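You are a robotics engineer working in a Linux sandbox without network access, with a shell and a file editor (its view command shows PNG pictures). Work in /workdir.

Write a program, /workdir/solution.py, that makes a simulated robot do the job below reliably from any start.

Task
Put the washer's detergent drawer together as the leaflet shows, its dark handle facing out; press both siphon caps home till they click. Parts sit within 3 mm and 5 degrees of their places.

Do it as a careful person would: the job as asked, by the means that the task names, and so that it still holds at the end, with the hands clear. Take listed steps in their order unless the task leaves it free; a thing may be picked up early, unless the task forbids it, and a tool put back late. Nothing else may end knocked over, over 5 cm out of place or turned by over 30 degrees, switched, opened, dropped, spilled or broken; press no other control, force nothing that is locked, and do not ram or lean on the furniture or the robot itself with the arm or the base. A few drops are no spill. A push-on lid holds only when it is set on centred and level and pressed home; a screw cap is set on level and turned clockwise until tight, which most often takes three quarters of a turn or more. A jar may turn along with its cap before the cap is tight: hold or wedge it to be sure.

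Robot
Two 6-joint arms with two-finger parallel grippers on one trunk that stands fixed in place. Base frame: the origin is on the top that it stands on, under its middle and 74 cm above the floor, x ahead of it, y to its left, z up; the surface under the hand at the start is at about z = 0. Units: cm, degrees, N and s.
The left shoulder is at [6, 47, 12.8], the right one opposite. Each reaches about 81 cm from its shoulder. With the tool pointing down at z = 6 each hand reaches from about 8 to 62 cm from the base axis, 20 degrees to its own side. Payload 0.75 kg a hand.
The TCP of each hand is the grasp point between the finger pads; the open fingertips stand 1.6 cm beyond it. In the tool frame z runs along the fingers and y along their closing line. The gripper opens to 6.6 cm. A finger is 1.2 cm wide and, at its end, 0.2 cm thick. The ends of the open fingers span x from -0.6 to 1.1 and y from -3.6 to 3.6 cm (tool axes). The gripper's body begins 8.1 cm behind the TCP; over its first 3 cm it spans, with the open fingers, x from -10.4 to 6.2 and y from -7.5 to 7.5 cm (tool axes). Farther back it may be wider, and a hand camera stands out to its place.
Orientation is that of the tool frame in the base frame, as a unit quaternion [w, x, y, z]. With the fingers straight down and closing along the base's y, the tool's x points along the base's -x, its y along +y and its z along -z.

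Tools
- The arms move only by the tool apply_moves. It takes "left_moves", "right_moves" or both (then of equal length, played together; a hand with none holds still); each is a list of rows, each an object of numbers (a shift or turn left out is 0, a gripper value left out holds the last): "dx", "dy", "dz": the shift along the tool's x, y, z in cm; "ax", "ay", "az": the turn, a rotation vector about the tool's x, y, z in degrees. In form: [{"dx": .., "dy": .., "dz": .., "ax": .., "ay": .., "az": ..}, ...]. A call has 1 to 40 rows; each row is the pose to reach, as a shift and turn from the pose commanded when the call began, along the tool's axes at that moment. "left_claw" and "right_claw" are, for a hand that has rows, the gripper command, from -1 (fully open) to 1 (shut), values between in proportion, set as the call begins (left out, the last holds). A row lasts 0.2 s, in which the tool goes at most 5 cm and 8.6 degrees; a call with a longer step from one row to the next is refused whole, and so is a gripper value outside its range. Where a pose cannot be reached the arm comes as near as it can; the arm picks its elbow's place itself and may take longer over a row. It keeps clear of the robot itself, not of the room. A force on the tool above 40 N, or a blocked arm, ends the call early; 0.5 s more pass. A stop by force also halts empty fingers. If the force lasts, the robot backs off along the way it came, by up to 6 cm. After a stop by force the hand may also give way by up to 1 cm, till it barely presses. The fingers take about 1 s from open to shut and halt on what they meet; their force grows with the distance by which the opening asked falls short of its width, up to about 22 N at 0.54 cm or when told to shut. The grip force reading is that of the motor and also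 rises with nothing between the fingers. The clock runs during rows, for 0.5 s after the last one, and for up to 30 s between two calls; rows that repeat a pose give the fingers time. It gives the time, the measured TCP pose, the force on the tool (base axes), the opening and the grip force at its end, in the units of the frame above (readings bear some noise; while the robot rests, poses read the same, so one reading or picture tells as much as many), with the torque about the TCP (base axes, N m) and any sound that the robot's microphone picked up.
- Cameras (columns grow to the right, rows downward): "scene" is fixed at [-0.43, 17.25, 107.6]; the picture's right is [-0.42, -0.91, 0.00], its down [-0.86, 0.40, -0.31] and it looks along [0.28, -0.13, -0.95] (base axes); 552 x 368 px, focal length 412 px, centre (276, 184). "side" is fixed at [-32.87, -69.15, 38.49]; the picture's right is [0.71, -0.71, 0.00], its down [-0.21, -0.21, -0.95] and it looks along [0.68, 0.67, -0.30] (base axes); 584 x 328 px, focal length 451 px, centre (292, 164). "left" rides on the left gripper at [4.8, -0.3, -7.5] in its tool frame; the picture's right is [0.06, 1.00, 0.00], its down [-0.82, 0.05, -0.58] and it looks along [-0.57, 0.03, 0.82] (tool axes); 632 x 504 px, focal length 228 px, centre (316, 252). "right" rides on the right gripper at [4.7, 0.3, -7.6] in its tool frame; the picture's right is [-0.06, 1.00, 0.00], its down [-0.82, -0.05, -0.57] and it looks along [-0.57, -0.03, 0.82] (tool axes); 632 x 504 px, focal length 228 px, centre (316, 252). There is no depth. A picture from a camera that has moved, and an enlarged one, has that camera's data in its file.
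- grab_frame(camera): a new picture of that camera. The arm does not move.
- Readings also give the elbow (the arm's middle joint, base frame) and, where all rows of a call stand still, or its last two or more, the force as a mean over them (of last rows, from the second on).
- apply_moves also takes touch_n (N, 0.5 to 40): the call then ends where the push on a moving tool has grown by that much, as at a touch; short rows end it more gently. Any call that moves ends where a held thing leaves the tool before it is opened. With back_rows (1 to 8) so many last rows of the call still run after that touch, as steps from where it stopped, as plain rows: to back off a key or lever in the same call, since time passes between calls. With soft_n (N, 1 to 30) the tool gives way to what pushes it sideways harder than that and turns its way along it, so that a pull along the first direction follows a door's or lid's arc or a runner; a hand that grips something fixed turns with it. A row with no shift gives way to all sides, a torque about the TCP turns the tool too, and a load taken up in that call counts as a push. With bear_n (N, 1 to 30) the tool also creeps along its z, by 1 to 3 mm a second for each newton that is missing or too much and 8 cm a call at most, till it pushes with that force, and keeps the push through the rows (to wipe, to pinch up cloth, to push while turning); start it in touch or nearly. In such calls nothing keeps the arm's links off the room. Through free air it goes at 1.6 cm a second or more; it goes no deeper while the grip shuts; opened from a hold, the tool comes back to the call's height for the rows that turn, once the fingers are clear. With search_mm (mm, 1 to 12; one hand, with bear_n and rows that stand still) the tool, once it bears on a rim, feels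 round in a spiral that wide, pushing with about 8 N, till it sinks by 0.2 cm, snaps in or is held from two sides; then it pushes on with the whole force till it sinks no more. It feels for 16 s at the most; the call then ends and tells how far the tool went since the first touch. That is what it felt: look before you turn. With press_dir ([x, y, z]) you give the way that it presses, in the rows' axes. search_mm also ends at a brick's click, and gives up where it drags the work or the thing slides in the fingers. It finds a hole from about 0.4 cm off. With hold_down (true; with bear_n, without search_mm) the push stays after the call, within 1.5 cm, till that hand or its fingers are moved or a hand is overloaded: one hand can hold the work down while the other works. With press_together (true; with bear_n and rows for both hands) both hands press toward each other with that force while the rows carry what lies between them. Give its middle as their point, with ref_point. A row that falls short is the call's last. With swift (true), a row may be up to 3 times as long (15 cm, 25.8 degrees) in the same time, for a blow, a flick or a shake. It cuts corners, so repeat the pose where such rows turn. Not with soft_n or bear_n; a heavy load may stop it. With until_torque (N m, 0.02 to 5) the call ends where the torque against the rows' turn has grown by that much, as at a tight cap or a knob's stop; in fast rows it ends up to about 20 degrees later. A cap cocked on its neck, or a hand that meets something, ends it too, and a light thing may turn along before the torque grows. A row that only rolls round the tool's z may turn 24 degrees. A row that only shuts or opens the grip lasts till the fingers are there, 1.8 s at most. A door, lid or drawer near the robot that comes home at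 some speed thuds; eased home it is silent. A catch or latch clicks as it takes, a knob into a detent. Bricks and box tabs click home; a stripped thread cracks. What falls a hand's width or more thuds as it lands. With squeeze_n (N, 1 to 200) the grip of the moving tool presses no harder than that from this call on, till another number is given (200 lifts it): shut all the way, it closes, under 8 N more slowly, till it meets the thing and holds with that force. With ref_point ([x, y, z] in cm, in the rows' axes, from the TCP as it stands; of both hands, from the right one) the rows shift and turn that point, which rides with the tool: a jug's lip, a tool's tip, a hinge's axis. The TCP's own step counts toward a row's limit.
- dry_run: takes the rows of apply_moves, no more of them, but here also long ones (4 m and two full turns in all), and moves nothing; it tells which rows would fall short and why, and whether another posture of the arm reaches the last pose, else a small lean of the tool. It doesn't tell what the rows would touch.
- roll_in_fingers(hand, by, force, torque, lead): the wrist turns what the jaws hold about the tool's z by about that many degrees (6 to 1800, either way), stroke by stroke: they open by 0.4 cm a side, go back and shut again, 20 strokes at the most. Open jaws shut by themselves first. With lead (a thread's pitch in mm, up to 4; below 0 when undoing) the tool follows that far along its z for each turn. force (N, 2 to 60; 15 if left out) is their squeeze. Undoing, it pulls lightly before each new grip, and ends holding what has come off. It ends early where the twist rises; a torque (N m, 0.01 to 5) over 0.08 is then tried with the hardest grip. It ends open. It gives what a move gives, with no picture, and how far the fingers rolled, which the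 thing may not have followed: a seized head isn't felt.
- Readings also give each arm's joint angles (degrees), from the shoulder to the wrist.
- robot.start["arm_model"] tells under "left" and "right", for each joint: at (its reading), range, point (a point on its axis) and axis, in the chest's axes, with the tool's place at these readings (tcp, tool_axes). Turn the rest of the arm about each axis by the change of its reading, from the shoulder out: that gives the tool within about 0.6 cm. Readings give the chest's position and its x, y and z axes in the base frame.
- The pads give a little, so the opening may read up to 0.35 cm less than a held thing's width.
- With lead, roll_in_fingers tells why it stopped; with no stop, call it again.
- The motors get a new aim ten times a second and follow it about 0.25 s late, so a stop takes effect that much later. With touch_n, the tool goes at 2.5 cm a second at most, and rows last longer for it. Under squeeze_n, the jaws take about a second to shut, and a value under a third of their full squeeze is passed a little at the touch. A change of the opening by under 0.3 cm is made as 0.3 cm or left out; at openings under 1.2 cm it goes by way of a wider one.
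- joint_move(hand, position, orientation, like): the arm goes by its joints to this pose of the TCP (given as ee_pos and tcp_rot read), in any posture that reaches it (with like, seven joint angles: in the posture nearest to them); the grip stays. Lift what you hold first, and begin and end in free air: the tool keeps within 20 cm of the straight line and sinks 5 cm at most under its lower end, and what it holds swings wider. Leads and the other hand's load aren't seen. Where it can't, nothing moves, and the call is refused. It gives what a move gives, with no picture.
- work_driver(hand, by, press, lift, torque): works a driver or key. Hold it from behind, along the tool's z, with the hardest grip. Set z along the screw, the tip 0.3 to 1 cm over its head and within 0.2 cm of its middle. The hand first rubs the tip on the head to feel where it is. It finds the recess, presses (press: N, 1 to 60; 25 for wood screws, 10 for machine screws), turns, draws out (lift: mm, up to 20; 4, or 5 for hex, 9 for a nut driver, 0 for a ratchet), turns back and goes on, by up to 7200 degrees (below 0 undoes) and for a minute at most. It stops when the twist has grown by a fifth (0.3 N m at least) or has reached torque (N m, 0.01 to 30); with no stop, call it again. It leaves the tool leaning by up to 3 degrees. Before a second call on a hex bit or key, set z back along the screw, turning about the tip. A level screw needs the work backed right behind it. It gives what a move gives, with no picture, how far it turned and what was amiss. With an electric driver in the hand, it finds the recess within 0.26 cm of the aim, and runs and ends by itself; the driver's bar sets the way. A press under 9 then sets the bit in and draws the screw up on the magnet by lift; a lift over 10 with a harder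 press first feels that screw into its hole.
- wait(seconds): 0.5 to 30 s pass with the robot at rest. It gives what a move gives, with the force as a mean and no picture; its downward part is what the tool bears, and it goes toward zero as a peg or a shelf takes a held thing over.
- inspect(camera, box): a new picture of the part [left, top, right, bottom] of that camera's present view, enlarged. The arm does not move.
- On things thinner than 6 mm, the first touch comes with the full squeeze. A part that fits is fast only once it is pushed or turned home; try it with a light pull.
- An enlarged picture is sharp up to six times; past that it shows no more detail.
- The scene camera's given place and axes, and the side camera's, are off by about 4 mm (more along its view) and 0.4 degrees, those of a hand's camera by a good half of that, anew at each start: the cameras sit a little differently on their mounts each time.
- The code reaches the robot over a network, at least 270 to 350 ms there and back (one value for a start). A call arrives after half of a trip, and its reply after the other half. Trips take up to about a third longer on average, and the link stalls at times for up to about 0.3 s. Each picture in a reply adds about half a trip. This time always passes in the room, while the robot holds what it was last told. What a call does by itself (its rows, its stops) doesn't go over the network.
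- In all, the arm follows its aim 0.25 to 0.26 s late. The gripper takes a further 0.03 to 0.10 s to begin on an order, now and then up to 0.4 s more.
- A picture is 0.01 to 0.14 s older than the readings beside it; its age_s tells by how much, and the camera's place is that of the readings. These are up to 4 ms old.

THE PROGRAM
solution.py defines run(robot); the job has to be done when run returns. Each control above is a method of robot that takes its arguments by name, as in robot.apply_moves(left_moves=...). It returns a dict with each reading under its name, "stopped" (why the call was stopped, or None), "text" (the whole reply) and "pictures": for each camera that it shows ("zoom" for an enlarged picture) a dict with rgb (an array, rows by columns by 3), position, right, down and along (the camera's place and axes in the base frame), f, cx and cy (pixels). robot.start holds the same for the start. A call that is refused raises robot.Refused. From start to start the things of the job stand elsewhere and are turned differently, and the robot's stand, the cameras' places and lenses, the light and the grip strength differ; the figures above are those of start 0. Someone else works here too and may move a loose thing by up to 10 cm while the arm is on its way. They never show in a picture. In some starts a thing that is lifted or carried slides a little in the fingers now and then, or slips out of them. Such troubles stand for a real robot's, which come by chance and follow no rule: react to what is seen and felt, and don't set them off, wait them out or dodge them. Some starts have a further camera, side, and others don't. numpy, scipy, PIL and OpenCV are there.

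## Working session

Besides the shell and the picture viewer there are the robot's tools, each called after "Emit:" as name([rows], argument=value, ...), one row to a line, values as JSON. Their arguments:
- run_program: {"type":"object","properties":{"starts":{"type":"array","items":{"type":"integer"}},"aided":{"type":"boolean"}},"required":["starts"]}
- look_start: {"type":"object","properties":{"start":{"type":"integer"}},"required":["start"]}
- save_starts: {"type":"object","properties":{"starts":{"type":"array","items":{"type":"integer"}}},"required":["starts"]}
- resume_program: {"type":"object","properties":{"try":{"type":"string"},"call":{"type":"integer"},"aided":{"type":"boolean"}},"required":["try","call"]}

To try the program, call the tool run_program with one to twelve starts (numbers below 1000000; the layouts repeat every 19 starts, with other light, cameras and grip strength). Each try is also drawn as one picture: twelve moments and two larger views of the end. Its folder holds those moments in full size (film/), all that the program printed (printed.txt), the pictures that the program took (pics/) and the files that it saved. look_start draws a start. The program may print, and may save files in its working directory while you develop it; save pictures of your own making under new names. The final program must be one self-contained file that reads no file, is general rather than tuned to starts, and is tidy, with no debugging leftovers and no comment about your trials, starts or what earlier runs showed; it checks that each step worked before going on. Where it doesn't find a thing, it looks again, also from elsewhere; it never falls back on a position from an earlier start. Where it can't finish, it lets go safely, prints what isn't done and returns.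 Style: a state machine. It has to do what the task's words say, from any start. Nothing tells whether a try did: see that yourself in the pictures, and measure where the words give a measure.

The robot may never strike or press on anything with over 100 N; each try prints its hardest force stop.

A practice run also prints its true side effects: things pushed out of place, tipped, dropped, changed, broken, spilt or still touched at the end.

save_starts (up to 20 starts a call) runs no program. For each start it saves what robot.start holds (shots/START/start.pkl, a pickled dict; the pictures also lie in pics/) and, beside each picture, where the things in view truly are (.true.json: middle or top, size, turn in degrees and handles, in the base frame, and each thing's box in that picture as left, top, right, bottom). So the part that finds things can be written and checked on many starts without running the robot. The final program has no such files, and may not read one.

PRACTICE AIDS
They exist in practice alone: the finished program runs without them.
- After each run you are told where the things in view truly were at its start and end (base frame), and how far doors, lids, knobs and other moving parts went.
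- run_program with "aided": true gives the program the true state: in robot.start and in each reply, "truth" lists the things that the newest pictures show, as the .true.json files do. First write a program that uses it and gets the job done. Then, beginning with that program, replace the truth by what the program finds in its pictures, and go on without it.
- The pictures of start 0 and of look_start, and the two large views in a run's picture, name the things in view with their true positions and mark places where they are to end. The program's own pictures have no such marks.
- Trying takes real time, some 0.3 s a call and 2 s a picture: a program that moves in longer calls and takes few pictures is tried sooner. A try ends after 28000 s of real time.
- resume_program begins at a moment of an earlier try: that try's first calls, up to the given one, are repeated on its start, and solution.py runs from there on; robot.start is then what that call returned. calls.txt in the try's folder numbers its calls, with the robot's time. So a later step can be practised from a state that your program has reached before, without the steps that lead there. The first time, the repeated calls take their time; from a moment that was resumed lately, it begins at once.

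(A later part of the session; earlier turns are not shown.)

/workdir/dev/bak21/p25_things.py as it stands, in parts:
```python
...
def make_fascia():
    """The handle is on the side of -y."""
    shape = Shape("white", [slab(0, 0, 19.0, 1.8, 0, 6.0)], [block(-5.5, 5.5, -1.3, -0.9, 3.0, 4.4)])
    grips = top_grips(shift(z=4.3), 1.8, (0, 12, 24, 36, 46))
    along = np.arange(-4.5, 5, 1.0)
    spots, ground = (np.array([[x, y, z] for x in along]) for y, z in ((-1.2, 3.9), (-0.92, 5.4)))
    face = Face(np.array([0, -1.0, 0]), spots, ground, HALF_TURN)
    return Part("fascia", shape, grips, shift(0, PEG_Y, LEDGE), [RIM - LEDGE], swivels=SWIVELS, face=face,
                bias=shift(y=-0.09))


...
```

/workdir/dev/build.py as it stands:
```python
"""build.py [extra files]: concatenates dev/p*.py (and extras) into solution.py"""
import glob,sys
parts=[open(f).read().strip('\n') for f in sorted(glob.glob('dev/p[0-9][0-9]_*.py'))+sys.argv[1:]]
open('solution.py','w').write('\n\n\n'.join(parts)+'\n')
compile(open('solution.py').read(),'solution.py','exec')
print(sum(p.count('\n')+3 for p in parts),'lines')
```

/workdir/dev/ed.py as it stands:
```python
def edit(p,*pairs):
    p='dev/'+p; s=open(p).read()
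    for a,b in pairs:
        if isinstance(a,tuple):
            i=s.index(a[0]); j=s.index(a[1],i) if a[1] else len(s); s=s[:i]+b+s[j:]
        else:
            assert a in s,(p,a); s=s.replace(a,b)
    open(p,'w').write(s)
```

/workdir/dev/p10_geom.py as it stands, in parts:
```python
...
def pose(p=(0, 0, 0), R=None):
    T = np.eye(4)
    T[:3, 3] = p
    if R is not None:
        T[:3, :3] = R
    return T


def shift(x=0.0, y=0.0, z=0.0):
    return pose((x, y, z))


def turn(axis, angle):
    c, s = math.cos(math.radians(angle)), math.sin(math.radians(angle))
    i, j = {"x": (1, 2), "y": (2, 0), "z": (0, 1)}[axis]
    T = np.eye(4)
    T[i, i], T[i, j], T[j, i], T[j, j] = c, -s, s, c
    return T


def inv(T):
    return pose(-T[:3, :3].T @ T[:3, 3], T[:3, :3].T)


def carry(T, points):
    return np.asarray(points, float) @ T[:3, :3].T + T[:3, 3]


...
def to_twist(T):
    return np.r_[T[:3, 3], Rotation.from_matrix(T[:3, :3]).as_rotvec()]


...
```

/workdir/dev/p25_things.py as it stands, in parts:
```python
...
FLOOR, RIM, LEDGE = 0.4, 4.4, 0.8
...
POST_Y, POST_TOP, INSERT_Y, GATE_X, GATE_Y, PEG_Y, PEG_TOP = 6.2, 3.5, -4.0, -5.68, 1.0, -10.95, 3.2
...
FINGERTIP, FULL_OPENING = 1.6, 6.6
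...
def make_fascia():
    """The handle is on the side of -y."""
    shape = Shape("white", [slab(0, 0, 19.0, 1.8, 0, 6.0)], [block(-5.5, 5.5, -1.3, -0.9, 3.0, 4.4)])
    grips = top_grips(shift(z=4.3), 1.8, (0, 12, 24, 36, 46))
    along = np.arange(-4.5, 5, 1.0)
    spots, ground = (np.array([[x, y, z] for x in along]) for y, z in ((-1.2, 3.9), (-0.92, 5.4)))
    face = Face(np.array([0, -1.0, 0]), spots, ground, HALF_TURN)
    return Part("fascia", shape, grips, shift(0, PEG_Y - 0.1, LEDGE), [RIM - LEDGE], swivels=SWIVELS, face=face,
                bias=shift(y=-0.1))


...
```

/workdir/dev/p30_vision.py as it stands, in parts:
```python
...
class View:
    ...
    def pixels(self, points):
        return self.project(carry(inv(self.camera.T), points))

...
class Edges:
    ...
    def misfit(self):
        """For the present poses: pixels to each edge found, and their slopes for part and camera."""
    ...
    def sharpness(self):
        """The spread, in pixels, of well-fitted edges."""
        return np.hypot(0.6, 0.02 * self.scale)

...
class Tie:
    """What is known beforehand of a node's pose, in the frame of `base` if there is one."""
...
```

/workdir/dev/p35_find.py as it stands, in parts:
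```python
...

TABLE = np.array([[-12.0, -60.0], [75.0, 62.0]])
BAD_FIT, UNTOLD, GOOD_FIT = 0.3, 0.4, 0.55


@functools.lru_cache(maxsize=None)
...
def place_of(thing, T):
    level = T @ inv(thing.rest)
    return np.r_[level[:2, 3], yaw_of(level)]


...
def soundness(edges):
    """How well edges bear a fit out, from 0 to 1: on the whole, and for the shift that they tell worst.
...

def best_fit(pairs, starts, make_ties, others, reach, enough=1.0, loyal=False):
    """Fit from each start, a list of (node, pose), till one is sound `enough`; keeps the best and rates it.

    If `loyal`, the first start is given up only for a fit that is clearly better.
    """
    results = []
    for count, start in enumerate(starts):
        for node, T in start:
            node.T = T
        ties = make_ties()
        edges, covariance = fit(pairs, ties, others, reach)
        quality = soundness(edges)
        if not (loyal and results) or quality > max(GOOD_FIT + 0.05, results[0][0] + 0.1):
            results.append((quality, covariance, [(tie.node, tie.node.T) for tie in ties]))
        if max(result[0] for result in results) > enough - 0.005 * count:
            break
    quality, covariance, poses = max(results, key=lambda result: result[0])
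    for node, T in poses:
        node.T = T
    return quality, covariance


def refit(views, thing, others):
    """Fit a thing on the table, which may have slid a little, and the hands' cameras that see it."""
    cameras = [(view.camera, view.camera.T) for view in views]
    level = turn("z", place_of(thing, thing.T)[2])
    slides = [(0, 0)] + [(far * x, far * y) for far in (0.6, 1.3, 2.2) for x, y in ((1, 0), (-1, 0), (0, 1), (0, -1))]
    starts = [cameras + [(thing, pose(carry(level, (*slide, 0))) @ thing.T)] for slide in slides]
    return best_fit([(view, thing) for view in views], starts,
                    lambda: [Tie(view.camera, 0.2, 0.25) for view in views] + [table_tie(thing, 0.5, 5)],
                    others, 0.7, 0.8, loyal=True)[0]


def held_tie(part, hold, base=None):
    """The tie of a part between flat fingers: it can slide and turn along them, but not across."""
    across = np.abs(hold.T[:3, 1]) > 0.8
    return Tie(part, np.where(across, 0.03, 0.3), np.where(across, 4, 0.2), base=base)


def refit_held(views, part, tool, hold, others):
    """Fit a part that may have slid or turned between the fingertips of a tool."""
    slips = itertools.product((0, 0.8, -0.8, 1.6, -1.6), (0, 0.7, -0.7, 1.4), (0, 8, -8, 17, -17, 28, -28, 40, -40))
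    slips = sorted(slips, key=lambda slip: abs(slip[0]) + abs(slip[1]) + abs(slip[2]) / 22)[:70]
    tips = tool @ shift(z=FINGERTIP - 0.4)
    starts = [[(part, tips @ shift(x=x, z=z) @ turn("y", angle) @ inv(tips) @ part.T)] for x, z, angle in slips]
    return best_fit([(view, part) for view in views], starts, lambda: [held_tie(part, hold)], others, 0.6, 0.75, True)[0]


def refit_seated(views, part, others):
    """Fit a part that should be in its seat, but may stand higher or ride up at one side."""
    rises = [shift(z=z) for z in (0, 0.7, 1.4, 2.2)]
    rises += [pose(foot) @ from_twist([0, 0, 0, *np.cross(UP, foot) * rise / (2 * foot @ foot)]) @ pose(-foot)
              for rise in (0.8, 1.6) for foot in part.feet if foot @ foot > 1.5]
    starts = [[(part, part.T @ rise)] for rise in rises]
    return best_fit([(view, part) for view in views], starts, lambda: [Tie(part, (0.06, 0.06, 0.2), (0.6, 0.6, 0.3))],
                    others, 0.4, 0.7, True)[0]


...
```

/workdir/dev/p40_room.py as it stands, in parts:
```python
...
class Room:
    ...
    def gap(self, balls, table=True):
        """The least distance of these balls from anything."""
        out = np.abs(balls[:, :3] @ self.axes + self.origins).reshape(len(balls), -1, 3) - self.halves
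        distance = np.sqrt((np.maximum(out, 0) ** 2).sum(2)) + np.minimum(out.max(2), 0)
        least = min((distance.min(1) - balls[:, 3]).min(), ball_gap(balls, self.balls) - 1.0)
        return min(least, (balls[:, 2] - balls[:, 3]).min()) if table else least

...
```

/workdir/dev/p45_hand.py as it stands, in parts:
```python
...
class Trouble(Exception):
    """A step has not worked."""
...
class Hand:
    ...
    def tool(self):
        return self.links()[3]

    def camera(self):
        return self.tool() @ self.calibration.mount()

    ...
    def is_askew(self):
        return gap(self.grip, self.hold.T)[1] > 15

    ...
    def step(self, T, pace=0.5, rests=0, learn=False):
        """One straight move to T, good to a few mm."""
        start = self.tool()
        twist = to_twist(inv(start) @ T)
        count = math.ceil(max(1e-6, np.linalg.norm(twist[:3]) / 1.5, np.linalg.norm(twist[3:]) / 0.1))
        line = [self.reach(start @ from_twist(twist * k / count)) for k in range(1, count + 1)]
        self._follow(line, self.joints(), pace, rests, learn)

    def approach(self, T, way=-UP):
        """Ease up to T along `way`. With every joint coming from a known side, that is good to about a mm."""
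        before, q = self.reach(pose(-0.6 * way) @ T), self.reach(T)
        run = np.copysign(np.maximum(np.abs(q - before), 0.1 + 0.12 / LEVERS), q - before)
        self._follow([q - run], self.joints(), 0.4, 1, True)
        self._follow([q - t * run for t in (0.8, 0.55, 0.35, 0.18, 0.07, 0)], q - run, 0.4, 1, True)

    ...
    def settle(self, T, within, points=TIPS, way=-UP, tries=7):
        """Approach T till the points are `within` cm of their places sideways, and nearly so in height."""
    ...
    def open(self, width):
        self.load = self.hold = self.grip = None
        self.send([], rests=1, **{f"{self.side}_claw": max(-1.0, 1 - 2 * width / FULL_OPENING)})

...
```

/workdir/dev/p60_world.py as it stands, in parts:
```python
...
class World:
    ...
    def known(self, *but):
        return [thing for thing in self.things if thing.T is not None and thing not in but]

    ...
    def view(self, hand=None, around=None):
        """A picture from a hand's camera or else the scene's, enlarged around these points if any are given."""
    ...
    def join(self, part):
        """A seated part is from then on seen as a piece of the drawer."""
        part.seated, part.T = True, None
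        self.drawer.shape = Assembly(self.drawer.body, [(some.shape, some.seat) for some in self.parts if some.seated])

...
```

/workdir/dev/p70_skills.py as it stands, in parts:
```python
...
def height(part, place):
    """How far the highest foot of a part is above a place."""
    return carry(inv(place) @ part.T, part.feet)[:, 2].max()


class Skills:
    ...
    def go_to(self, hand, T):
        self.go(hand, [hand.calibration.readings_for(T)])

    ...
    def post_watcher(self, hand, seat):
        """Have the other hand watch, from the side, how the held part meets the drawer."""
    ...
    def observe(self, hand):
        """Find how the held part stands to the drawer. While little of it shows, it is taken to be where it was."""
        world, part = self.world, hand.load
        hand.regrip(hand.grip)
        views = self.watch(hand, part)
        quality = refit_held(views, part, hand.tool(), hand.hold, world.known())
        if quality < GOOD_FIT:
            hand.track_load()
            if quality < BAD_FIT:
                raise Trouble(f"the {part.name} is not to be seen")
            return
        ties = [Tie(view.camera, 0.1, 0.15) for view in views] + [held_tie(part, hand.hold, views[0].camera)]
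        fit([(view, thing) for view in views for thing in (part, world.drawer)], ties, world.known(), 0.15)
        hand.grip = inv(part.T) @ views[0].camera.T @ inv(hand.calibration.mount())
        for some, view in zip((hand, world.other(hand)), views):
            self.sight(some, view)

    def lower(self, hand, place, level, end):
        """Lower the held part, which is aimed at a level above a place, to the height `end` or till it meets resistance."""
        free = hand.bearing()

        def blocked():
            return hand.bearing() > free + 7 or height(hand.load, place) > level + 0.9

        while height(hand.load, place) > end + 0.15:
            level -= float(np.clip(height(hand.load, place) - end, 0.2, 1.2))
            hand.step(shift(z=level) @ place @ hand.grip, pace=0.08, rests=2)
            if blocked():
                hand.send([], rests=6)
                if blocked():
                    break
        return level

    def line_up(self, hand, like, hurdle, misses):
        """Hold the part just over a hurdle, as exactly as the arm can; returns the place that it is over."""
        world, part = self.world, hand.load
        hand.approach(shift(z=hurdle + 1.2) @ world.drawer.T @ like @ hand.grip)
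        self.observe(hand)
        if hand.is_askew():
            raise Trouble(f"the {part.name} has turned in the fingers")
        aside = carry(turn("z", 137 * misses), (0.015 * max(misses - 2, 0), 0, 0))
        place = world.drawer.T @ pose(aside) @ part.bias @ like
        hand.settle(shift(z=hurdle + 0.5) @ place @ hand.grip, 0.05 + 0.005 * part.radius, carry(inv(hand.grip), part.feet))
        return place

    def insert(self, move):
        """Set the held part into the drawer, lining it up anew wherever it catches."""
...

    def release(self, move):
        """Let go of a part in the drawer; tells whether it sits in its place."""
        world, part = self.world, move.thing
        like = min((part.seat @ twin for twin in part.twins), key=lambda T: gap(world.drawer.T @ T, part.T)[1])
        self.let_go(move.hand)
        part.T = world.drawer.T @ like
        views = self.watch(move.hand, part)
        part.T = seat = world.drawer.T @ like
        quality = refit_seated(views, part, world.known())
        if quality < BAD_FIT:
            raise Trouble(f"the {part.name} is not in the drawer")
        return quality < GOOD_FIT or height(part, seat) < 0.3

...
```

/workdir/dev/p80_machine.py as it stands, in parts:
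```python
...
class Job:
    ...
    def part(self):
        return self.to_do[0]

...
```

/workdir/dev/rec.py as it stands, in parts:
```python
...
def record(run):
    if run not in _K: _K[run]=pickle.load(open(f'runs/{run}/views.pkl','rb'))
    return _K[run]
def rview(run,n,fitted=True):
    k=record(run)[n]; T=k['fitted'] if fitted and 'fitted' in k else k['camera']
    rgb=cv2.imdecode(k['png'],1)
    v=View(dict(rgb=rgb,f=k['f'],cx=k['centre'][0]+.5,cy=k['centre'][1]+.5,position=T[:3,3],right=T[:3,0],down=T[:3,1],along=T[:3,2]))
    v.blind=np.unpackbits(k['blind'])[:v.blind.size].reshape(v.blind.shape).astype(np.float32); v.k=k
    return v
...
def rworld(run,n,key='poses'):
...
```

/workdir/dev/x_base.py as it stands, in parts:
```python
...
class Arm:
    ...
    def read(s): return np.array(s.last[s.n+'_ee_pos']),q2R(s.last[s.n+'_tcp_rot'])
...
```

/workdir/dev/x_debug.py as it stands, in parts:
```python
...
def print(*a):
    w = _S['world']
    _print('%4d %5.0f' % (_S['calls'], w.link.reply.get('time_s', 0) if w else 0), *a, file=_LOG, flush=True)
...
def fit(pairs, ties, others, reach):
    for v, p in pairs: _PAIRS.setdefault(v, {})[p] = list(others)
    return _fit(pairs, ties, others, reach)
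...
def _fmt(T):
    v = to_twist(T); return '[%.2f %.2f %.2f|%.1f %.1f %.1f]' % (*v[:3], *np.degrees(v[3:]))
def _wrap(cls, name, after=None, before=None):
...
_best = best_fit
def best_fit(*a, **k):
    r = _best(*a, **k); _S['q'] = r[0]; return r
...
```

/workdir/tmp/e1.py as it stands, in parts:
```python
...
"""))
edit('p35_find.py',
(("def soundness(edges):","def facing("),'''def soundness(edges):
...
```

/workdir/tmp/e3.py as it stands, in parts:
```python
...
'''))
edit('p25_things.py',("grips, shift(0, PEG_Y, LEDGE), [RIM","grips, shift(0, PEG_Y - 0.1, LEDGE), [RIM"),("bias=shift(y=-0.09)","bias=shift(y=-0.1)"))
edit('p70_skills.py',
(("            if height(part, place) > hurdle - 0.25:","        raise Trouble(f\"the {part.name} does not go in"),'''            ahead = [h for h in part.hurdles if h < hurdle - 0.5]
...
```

```bash
cd /workdir; cat > tmp/e.py <<'E'
import sys; sys.path.insert(0,'dev')
from ed import edit
edit('p35_find.py',
("TABLE = np.array([[-12.0, -60.0], [75.0, 62.0]])","TABLE = np.array([[-3.0, -60.0], [75.0, 62.0]])"),
("BAD_FIT, UNTOLD, GOOD_FIT = 0.3, 0.4, 0.55\n","BAD_FIT, UNTOLD, GOOD_FIT = 0.3, 0.4, 0.55\nJOLTS = [pose(0.7 * way) for way in np.r_[np.eye(3), -np.eye(3)]]\n"),
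("""    If `loyal`, the first start is given up only for a fit that is clearly better.
""","""    It is rated by the thing of the first pair. If `loyal`, the first start is given up only for a clearly better fit.
"""),
("        quality = soundness(edges)\n","        quality = soundness([e for e in edges if e.part is pairs[0][1]])\n"),
(("    cameras = [(view.camera, view.camera.T) for view in views]\n","    return best_fit([(view, thing) for view in views], starts,"),
"""    level = turn("z", place_of(thing, thing.T)[2])
    slides = [pose(carry(level, (far * x, far * y, 0))) for far in (0.6, 1.3, 2.2) for x, y in ((1, 0), (-1, 0), (0, 1), (0, -1))]
    first = [(node, node.T) for node in [thing] + [view.camera for view in views]]
    starts = [first] + [first + [(thing, slide @ thing.T)] for slide in slides]
    starts[5:5] = [first + [(view.camera, jolt @ view.camera.T)] for view in views for jolt in JOLTS]
"""),
(("def refit_held(","def refit_seated("),
'''def refit_held(views, part, drawer, tool, hold, others):
    """Fit a part that may have slid or turned between the fingertips of a tool, and the camera of that tool."""
    slips = itertools.product((0, 0.8, -0.8, 1.6, -1.6), (0, 0.7, -0.7, 1.4), (0, 8, -8, 17, -17, 28, -28, 40, -40))
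    slips = sorted(slips, key=lambda slip: abs(slip[0]) + abs(slip[1]) + abs(slip[2]) / 22)[:70]
    tips, eye = tool @ shift(z=FINGERTIP - 0.4), views[0].camera
    starts = [[(eye, eye.T), (part, tips @ shift(x=x, z=z) @ turn("y", angle) @ inv(tips) @ part.T)] for x, z, angle in slips]
    starts[1:1] = [[(eye, jolt @ eye.T), (part, jolt @ part.T)] for jolt in JOLTS]
    return best_fit([(view, part) for view in views] + [(views[0], drawer)], starts,
                    lambda: [Tie(eye, 0.15, 0.15), held_tie(part, hold, eye)], others, 0.6, 0.75, True)[0]


'''),
("def held_tie(part, hold, base=None):","def held_tie(part, hold, base):"))
edit('p70_skills.py',
("refit_held(views, part, hand.tool(), hand.hold, world.known())","refit_held(views, part, world.drawer, hand.tool(), hand.hold, world.known())"))
E
cp dev/p35_find.py tmp/p35_old.py; python tmp/e.py; python dev/build.py dev/x_debug.py; cat > dev/t41.py <<'E'
# replay whole observe on recorded pairs of views, from the poses before
from rec import *
def fmt(T): v=to_twist(T); return ('[%.2f %.2f %.2f|%.1f %.1f %.1f]'%(*v[:3],*np.degrees(v[3:]))).replace('0.','.')
def rel(w,p):
    T=inv(w.drawer.T@p.seat)@p.T; return min((T@t for t in p.twins),key=lambda X:gap(X,np.eye(4))[1])
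for arg in sys.argv[1:]:
    run,_,only=arg.partition(':'); K=record(run); t0=time.time(); cnt=0
    for n,k in K.items():
        k2=K.get(n+1)
        if only and n not in eval('['+only+']'): continue
        if not k2 or {k['name'],k2['name']}!={'left','right'} or k2['call']!=k['call']+1 or 'poses' not in k: continue
        i=int(k['name']=='right'); name=k['loads'][i]
        if not name: continue
        w=rworld(run,n); p=next(p for p in w.parts if p.name==name); old=rel(w,p)
        w=rworld(run,n,'before'); vs=[rview(run,n,False),rview(run,n+1,False)]; p=next(p for p in w.parts if p.name==name)
        g=inv(p.T)@k['tools'][i]; hold=min(p.grips,key=lambda h:gap(h.T,g)[0]+gap(h.T,g)[1]/10)
        q0=refit(vs,w.drawer,w.known()); tool=vs[0].camera.T@inv(k['camera'])@k['tools'][i]; p.T=tool@inv(g)
        q=refit_held(vs,p,w.drawer,tool,hold,w.known())
        ties=[Tie(v.camera,0.1,0.15) for v in vs]+[held_tie(p,hold,vs[0].camera)]
        E,_=fit([(v,t) for v in vs for t in (p,w.drawer)],ties,w.known(),0.15)
        new=rel(w,p); cnt+=1
        if only or q<0.55 or np.abs(new[:3,3]-old[:3,3]).max()>0.12: print(run[9:],n,name[:9],'q%.2f %.2f'%(q0,q),fmt(new),'was',fmt(old),' '.join('%.2f'%soundness([e]) for e in E),flush=True)
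    print(run,cnt,'%.0fs'%(time.time()-t0))
E
(python dev/t41.py 024_start71:36,38,40,42,44,46,48,50 024_start57:115,117,119,121,123 024_start62:169 024_start67:185 022_start10:173 024_start64:167 024_start68:40,42 > tmp/o1 & python dev/t41.py 024_start75 024_start66 024_start63 > tmp/o2; wait); cat tmp/o1 tmp/o2
```

```text
2244 lines
71 36 blue cap q0.78 0.67 [.09 -.01 5.73|-.1 -.2 -.4] was [-.31 .11 5.94|-2.1 6.0 -.3] 0.50 0.61 0.81 0.94
71 38 blue cap q0.79 0.69 [.54 -.22 3.67|1.6 -7.4 .1] was [.12 .28 3.84|-.2 -.5 -.1] 0.81 0.60 0.80 0.93
71 40 blue cap q0.80 0.63 [.20 -.49 3.16|2.4 -5.6 -.5] was [-.29 .10 3.35|.4 2.1 -.5] 0.53 0.79 0.84 0.97
71 42 blue cap q0.80 0.70 [.25 -.67 4.32|1.8 -7.4 .3] was [-.24 -.13 4.47|-.1 -.1 .3] 0.57 0.80 0.72 0.93
71 44 blue cap q0.89 0.68 [.18 -.52 3.17|2.4 -6.2 -.2] was [.19 -.53 3.16|2.4 -6.3 -.2] 0.54 0.82 0.84 0.95
71 46 blue cap q0.78 0.69 [-.04 -.02 4.50|.0 .2 -.2] was [-.47 .13 4.75|-2.2 7.4 -.1] 0.51 0.67 0.82 0.94
71 48 blue cap q0.76 0.66 [.10 .02 1.83|3.1 -6.4 .7] was [-.40 .49 2.24|.8 1.6 .9] 0.48 0.74 0.88 0.90
71 50 blue cap q0.67 0.73 [.09 .07 1.19|1.8 -6.5 -.7] was [-.40 .56 1.30|-.3 .7 -.8] 0.62 0.79 0.76 0.86
024_start71 8 11s
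57 115 gate q0.68 0.68 [.12 -.27 .37|-.1 -1.9 .4] was [.19 -.27 .38|-.3 -2.9 .3] 0.70 0.63 0.65 0.92
57 117 gate q0.75 0.61 [.21 -.27 1.60|.4 3.2 .0] was [.02 -.50 2.03|-.5 -.4 .2] 0.45 0.55 0.53 0.94
57 119 gate q0.66 0.66 [.41 -.32 .50|.2 -2.7 .1] was [-.04 -.86 1.08|-.1 -1.1 .0] 0.60 0.35 0.66 0.94
57 121 gate q0.74 0.35 [-.38 -.91 2.27|-.1 3.6 .9] was [-.11 -.92 2.44|-.2 -.1 .9] 0.80 0.74 0.16 0.91
57 123 gate q0.67 0.66 [.05 -.11 .17|.6 .1 .3] was [.07 -.12 .19|.6 -.0 .3] 0.57 0.38 0.76 0.94
024_start57 5 23s
62 169 fascia q0.80 0.78 [-.32 .09 5.57|.3 -.2 .1] was [.06 -.04 6.40|-.0 -.5 -.0] 0.71 0.80 0.77 0.84
024_start62 1 3s
67 185 fascia q0.80 0.45 [-.34 -.08 6.19|.2 .1 -.4] was [-.00 -.10 6.15|.1 .4 -.1] 0.56 0.85 0.50 0.75
024_start67 1 6s
10 173 fascia q0.77 0.60 [-.51 -.04 7.18|-.8 -.1 .1] was [.07 .02 6.97|-.5 -.2 .2] 0.59 0.90 0.52 0.80
022_start10 1 4s
64 167 fascia q0.76 0.47 [-.03 -.16 3.10|-.0 .6 .2] was [.03 -.16 3.02|-.0 -.0 .2] 0.43 0.85 0.62 0.73
024_start64 1 7s
68 40 blue cap q0.77 0.48 [-.07 .01 2.28|.0 -.1 .1] was [-.08 -.00 2.27|-.1 -.0 .1] 0.28 0.62 0.89 0.92
68 42 blue cap q0.86 0.48 [-.04 -.03 1.05|.0 -.0 .2] was [-.05 -.06 1.05|-.2 .2 .1] 0.24 0.82 0.90 0.89
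024_start68 2 8s
024_start75 51 58s
66 109 gate q0.89 0.79 [-.30 -.39 3.16|.5 .3 -.5] was [-.06 -.09 3.39|.1 -.0 -.2] 0.59 0.80 0.87 0.86
66 111 gate q0.81 0.67 [.01 .24 .19|.2 .2 -.1] was [-.12 .04 .00|.4 .3 -.1] 0.57 0.44 0.67 0.78
024_start66 39 34s
63 134 softener  q0.78 0.60 [.29 -.02 1.44|-.0 -5.0 .0] was [.03 .01 1.56|-.2 -.9 -.1] 0.66 0.73 0.62 0.82
024_start63 37 61s
```

```bash
cd /workdir; grep -E " (107|109|111):" runs/024_start66/log.txt | cut -c1-190; grep -E " (132|134|136):" runs/024_start63/log.txt | cut -c1-190; cat >> dev/t41.py <<'E'
        if only and len(only)<8:
            ims=[]
            for v in vs:
                im=np.ascontiguousarray((255*(v.rgb.clip(0,255)/255)**0.75).astype(np.uint8))
                for e in E:
                    if e.view is v:
                        ok=((np.abs(e.misfit()[0])<2*e.sharpness()[:,None])*e.weight).max(1)>0.2
                        for u,o,op in zip(v.pixels(carry(e.part.T,e.p)),ok,e.open): cv2.circle(im,tuple(int(x) for x in np.round(u*16)),14,(0,255,255) if o else (255,0,0) if op else (255,0,255),-1,cv2.LINE_AA,4)
                ims.append(im[...,::-1])
            cv2.imwrite('tmp/b.png',np.vstack([np.hstack(ims),np.hstack([cv2.resize(cv2.imread(f'runs/{run}/v{m:03d}.jpg'),im.shape[1::-1]) for m,im in zip((n,n+1),ims)])]))
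E
python - <<'E'
s=open('/workdir/dev/t41.py').read().split('\n')
i=[k for k,l in enumerate(s) if l.startswith("    print(run,cnt")][0]; l=s.pop(i); s.append(l); open('/workdir/dev/t41.py','w').write('\n'.join(s)+'\n')
E
python dev/t41.py 024_start66:109
```

```text
 304   620   observe [-0.00 -0.19 5.11|0.0 0.0 0.2] grip [-0.17 -0.02 0.07|-0.4 1.2 0.6] dr [ 23.   -1.6 -77.2] q0.75 107:l dr0.96 ga0.50 | 108:r dr0.87 ga0.83
 311   631   observe [-0.06 -0.09 3.39|0.1 -0.0 -0.2] grip [-0.19 -0.01 0.04|-0.4 1.3 0.5] dr [ 23.   -1.6 -77.2] q0.69 109:l dr0.94 ga0.49 | 110:r dr0.86 ga0.72
 318   642   observe [-0.12 0.04 0.00|0.4 0.3 -0.1] grip [-0.20 -0.01 0.14|-0.0 0.8 -0.0] dr [ 23.   -1.8 -77.5] q0.60 111:l dr0.89 ga0.43 | 112:r dr0.78 ga0.69
 383   838   observe [-0.06 0.08 2.30|0.2 0.3 -0.1] grip [-0.08 0.01 -0.03|-0.1 0.3 -0.1] dr [ 30.5   3.3 -87.7] q0.79 132:r dr0.74 so0.81 | 133:l dr0.80 so0.75
 387   844   observe [0.03 0.01 1.56|-0.2 -0.9 -0.1] grip [0.01 -0.06 -0.34|-0.2 -0.4 -0.1] dr [ 30.5   3.3 -87.7] q0.56 134:r dr0.74 so0.65 | 135:l dr0.83 so0.56
 393   856   observe [0.07 0.06 0.21|0.1 0.5 0.1] grip [-0.08 0.01 -0.02|-0.1 0.3 -0.1] dr [ 30.5   3.3 -87.6] q0.73 136:r dr0.79 so0.92 | 137:l dr0.83 so0.60
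66 109 gate q0.89 0.79 [-.30 -.39 3.16|.5 .3 -.5] was [-.06 -.09 3.39|.1 -.0 -.2] 0.59 0.80 0.87 0.86
024_start66 1 1s
```

View /workdir/tmp/b.png

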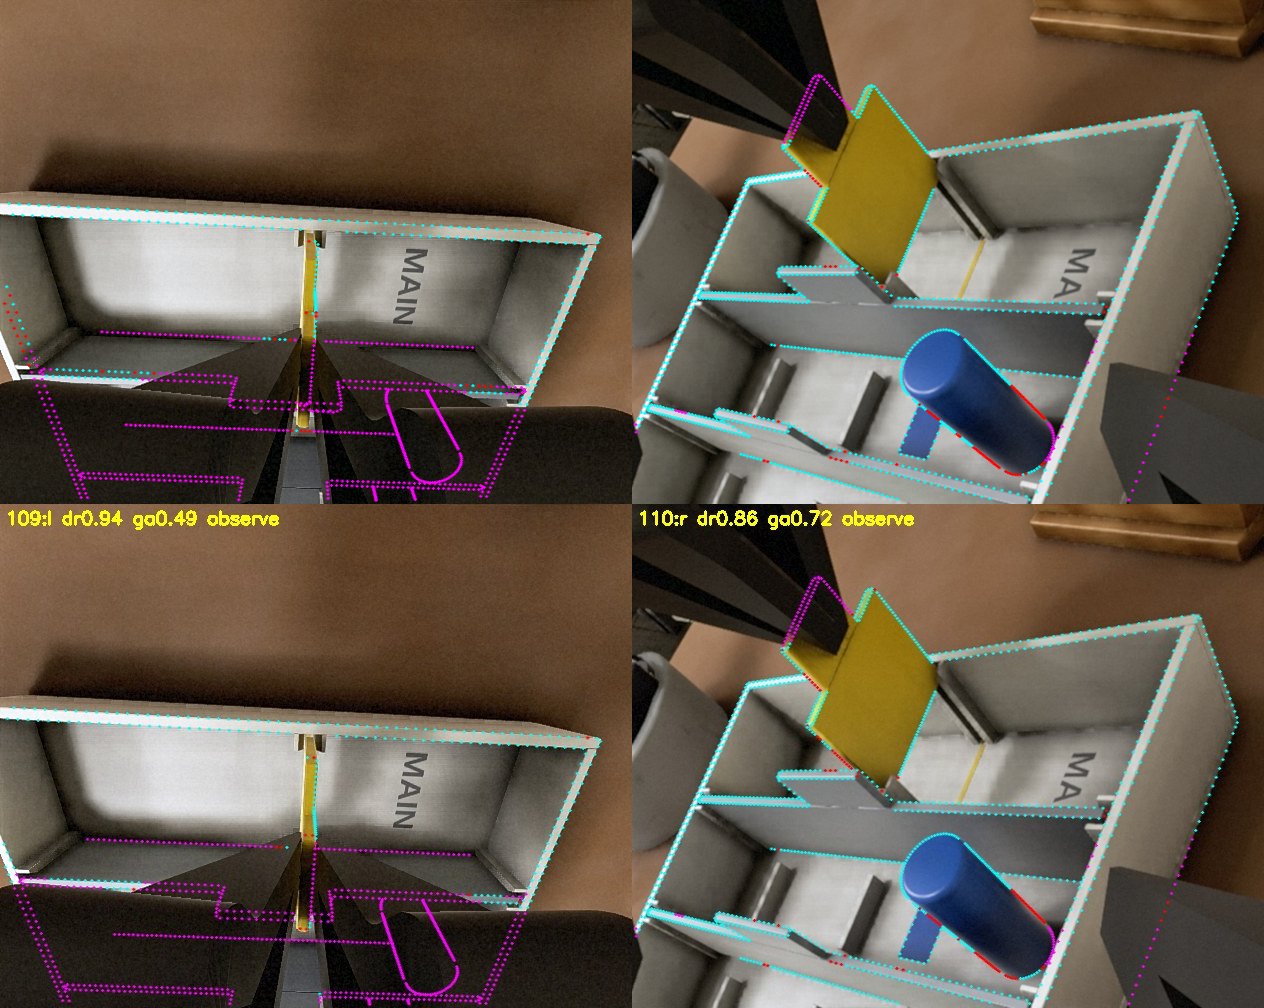

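```bash
cd /workdir; cat > tmp/e.py <<'E'
import sys; sys.path.insert(0,'dev')
from ed import edit
edit('p35_find.py',
(("def best_fit(","def refit(views"),
'''def best_fit(pairs, starts, make_ties, others, reach, enough=1.0, loyal=False):
    """Fit from each start, a list of (node, pose), and keep the best; returns the first thing's soundness and the covariance.

    It ends where that is `enough`. If `loyal`, the first start is given up only for a fit that is clearly better.
    """
    things, results = list(dict.fromkeys(thing for _, thing in pairs)), []
    for count, start in enumerate(starts):
        for node, T in start:
            node.T = T
        ties = make_ties()
        edges, covariance = fit(pairs, ties, others, reach)
        rates = [soundness([e for e in edges if e.part is thing]) for thing in things]
        if not (loyal and results) or (rates[0] > GOOD_FIT + 0.05 and sum(rates) > sum(results[0][0]) + 0.1):
            results.append((rates, covariance, [(tie.node, tie.node.T) for tie in ties]))
        rates, covariance, poses = max(results, key=lambda result: sum(result[0]))
        if rates[0] > enough - 0.005 * count:
            break
    for node, T in poses:
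        node.T = T
    return rates[0], covariance


'''))
edit('p25_things.py',
('shift(0, PEG_Y - 0.1, LEDGE)','shift(0, PEG_Y, LEDGE)'),('bias=shift(y=-0.1))','bias=shift(y=-0.17))'))
edit('p70_skills.py',
(("    def line_up(","    def release("),
'''    def line_up(self, hand, aim, hurdle):
        """Hold the part just over a hurdle, as exactly as the arm can; `aim` is its place in the drawer's frame."""
        world, part = self.world, hand.load
        hand.approach(shift(z=hurdle + 1.2) @ world.drawer.T @ aim @ hand.grip)
        self.observe(hand)
        if hand.is_askew():
            raise Trouble(f"the {part.name} has turned in the fingers")
        T = shift(z=hurdle + 0.5) @ world.drawer.T @ aim @ hand.grip
        hand.settle(T, 0.05 + 0.005 * part.radius, carry(inv(hand.grip), part.feet))

    def insert(self, move):
        """Set the held part into the drawer. Wherever it catches, line it up anew, against the way that it strayed."""
        hand, part, drawer = move.hand, move.thing, self.world.drawer
        like = inv(drawer.T) @ move.end
        self.go_to(hand, shift(z=part.hurdles[0] + 3.0) @ move.end @ hand.grip)
        self.post_watcher(hand, move.end)
        self.observe(hand)
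        hurdle, misses, against = part.hurdles[0], 0, np.zeros(3)
        while misses < 10:
            round_about = carry(turn("z", 137 * misses), (0.015 * max(misses - 2, 0), 0, 0))
            aim = pose(against + round_about) @ part.bias @ like
            self.line_up(hand, aim, hurdle)
            level = self.lower(hand, drawer.T @ aim, hurdle + 0.5, max(hurdle - 0.7, part.let_go - 0.2))
            self.observe(hand)
            strayed = (inv(drawer.T) @ part.T - part.bias @ like)[:3, 3] * (1, 1, 0)
            ahead = [h for h in part.hurdles if h < hurdle - 0.5]
            end = ahead[0] + 1.6 if ahead else part.let_go - 0.2
            if end + 0.4 < height(part, drawer.T @ like) < hurdle - 0.25:
                hand.step(shift(z=level) @ drawer.T @ like @ hand.grip, pace=0.08, rests=2)
                self.lower(hand, drawer.T @ like, level, end)
                self.observe(hand)
            reached = height(part, drawer.T @ like)
            if reached < part.let_go + 0.4:
                return
            if ahead and reached < end + 0.5:
                hurdle = ahead[0]
            else:
                hurdle = max([reached] + [h for h in part.hurdles if h < reached + 1.8])
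                misses, against = misses + 1, np.clip(0.7 * against - 0.5 * strayed, -0.2, 0.2)
        raise Trouble(f"the {part.name} does not go in")

'''),
("                    break\n        return level\n","                    break\n        return level\n"))
E
python tmp/e.py;  python dev/build.py dev/x_debug.py; (python dev/t41.py 024_start71:36,38,40,42,44,46,48,50 024_start57:115,117,119,121,123 024_start62:169 024_start67:185 022_start10:173 024_start64 024_start68 024_start59 > tmp/o1 & python dev/t41.py 024_start75 024_start66 024_start63 024_start65 024_start69 > tmp/o2; wait); cat tmp/o1 tmp/o2
```

```text
2247 lines
71 36 blue cap q0.78 0.67 [.09 -.01 5.73|-.1 -.2 -.4] was [-.31 .11 5.94|-2.1 6.0 -.3] 0.50 0.61 0.81 0.94
71 38 blue cap q0.79 0.66 [.55 -.21 3.67|2.0 -7.5 -.0] was [.12 .28 3.84|-.2 -.5 -.1] 0.50 0.76 0.78 0.93
71 40 blue cap q0.80 0.70 [.21 -.49 3.15|2.6 -5.5 -.6] was [-.29 .10 3.35|.4 2.1 -.5] 0.55 0.82 0.88 0.97
71 42 blue cap q0.80 0.64 [.26 -.67 4.32|2.1 -7.4 .3] was [-.24 -.13 4.47|-.1 -.1 .3] 0.56 0.80 0.77 0.93
71 44 blue cap q0.89 0.68 [.18 -.52 3.17|2.4 -6.2 -.2] was [.19 -.53 3.16|2.4 -6.3 -.2] 0.54 0.82 0.84 0.95
71 46 blue cap q0.78 0.69 [-.04 -.02 4.50|.0 .2 -.2] was [-.47 .13 4.75|-2.2 7.4 -.1] 0.51 0.67 0.82 0.94
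71 48 blue cap q0.76 0.66 [.10 .02 1.83|3.1 -6.4 .7] was [-.40 .49 2.24|.8 1.6 .9] 0.48 0.74 0.88 0.90
71 50 blue cap q0.67 0.73 [.09 .07 1.19|1.8 -6.5 -.7] was [-.40 .56 1.30|-.3 .7 -.8] 0.62 0.79 0.76 0.86
024_start71 8 10s
57 115 gate q0.68 0.68 [.12 -.27 .37|-.1 -1.9 .4] was [.19 -.27 .38|-.3 -2.9 .3] 0.70 0.63 0.65 0.92
57 117 gate q0.75 0.48 [.55 -.47 1.90|-.3 -1.3 .1] was [.02 -.50 2.03|-.5 -.4 .2] 0.41 0.73 0.51 0.94
57 119 gate q0.66 0.30 [-.32 -.86 1.17|.0 2.6 .0] was [-.04 -.86 1.08|-.1 -1.1 .0] 0.72 0.63 0.22 0.94
57 121 gate q0.74 0.35 [-.38 -.91 2.27|-.1 3.6 .9] was [-.11 -.92 2.44|-.2 -.1 .9] 0.80 0.74 0.16 0.91
57 123 gate q0.67 0.61 [.00 -.21 .29|.6 -.2 .2] was [.07 -.12 .19|.6 -.0 .3] 0.57 0.81 0.66 0.94
024_start57 5 27s
62 169 fascia q0.80 0.78 [-.32 -.01 5.57|.3 -.2 .1] was [.06 -.14 6.40|-.0 -.5 -.0] 0.71 0.80 0.77 0.84
024_start62 1 3s
67 185 fascia q0.80 0.45 [-.34 -.18 6.19|.2 .1 -.4] was [-.00 -.20 6.15|.1 .4 -.1] 0.56 0.85 0.50 0.75
024_start67 1 6s
10 173 fascia q0.77 0.60 [-.51 -.14 7.18|-.8 -.1 .1] was [.07 -.08 6.97|-.5 -.2 .2] 0.59 0.90 0.52 0.80
022_start10 1 4s
64 148 bleach in q0.75 0.70 [.20 -.06 -.03|.6 -2.9 -.1] was [-.03 -.04 .11|.1 .5 -.1] 0.89 0.62 0.61 0.81
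64 167 fascia q0.76 0.47 [-.03 -.26 3.10|-.0 .6 .2] was [.03 -.26 3.02|-.0 -.0 .2] 0.43 0.85 0.62 0.73
64 169 fascia q0.75 0.49 [-.04 -.37 -.09|-.8 .3 -.3] was [-.02 -.35 -.09|-.8 .4 -.4] 0.41 0.81 0.73 0.74
024_start64 36 54s
68 40 blue cap q0.77 0.48 [-.07 .01 2.28|.0 -.1 .1] was [-.08 -.00 2.27|-.1 -.0 .1] 0.28 0.62 0.89 0.92
68 42 blue cap q0.86 0.48 [-.04 -.03 1.05|.0 -.0 .2] was [-.05 -.06 1.05|-.2 .2 .1] 0.24 0.82 0.90 0.89
68 113 gate q0.90 0.64 [-.07 .12 .13|.2 .8 .0] was [-.19 -.00 -.05|.3 .2 -.0] 0.66 0.86 0.66 0.92
024_start68 36 40s
024_start59 36 35s
024_start75 51 55s
66 111 gate q0.81 0.55 [-.12 .04 .01|.4 .3 -.1] was [-.12 .04 .00|.4 .3 -.1] 0.41 0.89 0.64 0.78
66 130 softener  q0.81 0.48 [.13 -.02 .13|-.5 -2.3 .5] was [.00 -.03 .10|-.5 -.1 .4] 0.60 0.80 0.38 0.82
024_start66 39 36s
63 134 softener  q0.78 0.60 [.29 -.02 1.44|-.0 -5.0 .0] was [.03 .01 1.56|-.2 -.9 -.1] 0.66 0.73 0.62 0.82
024_start63 37 53s
024_start65 36 29s
024_start69 36 34s
```

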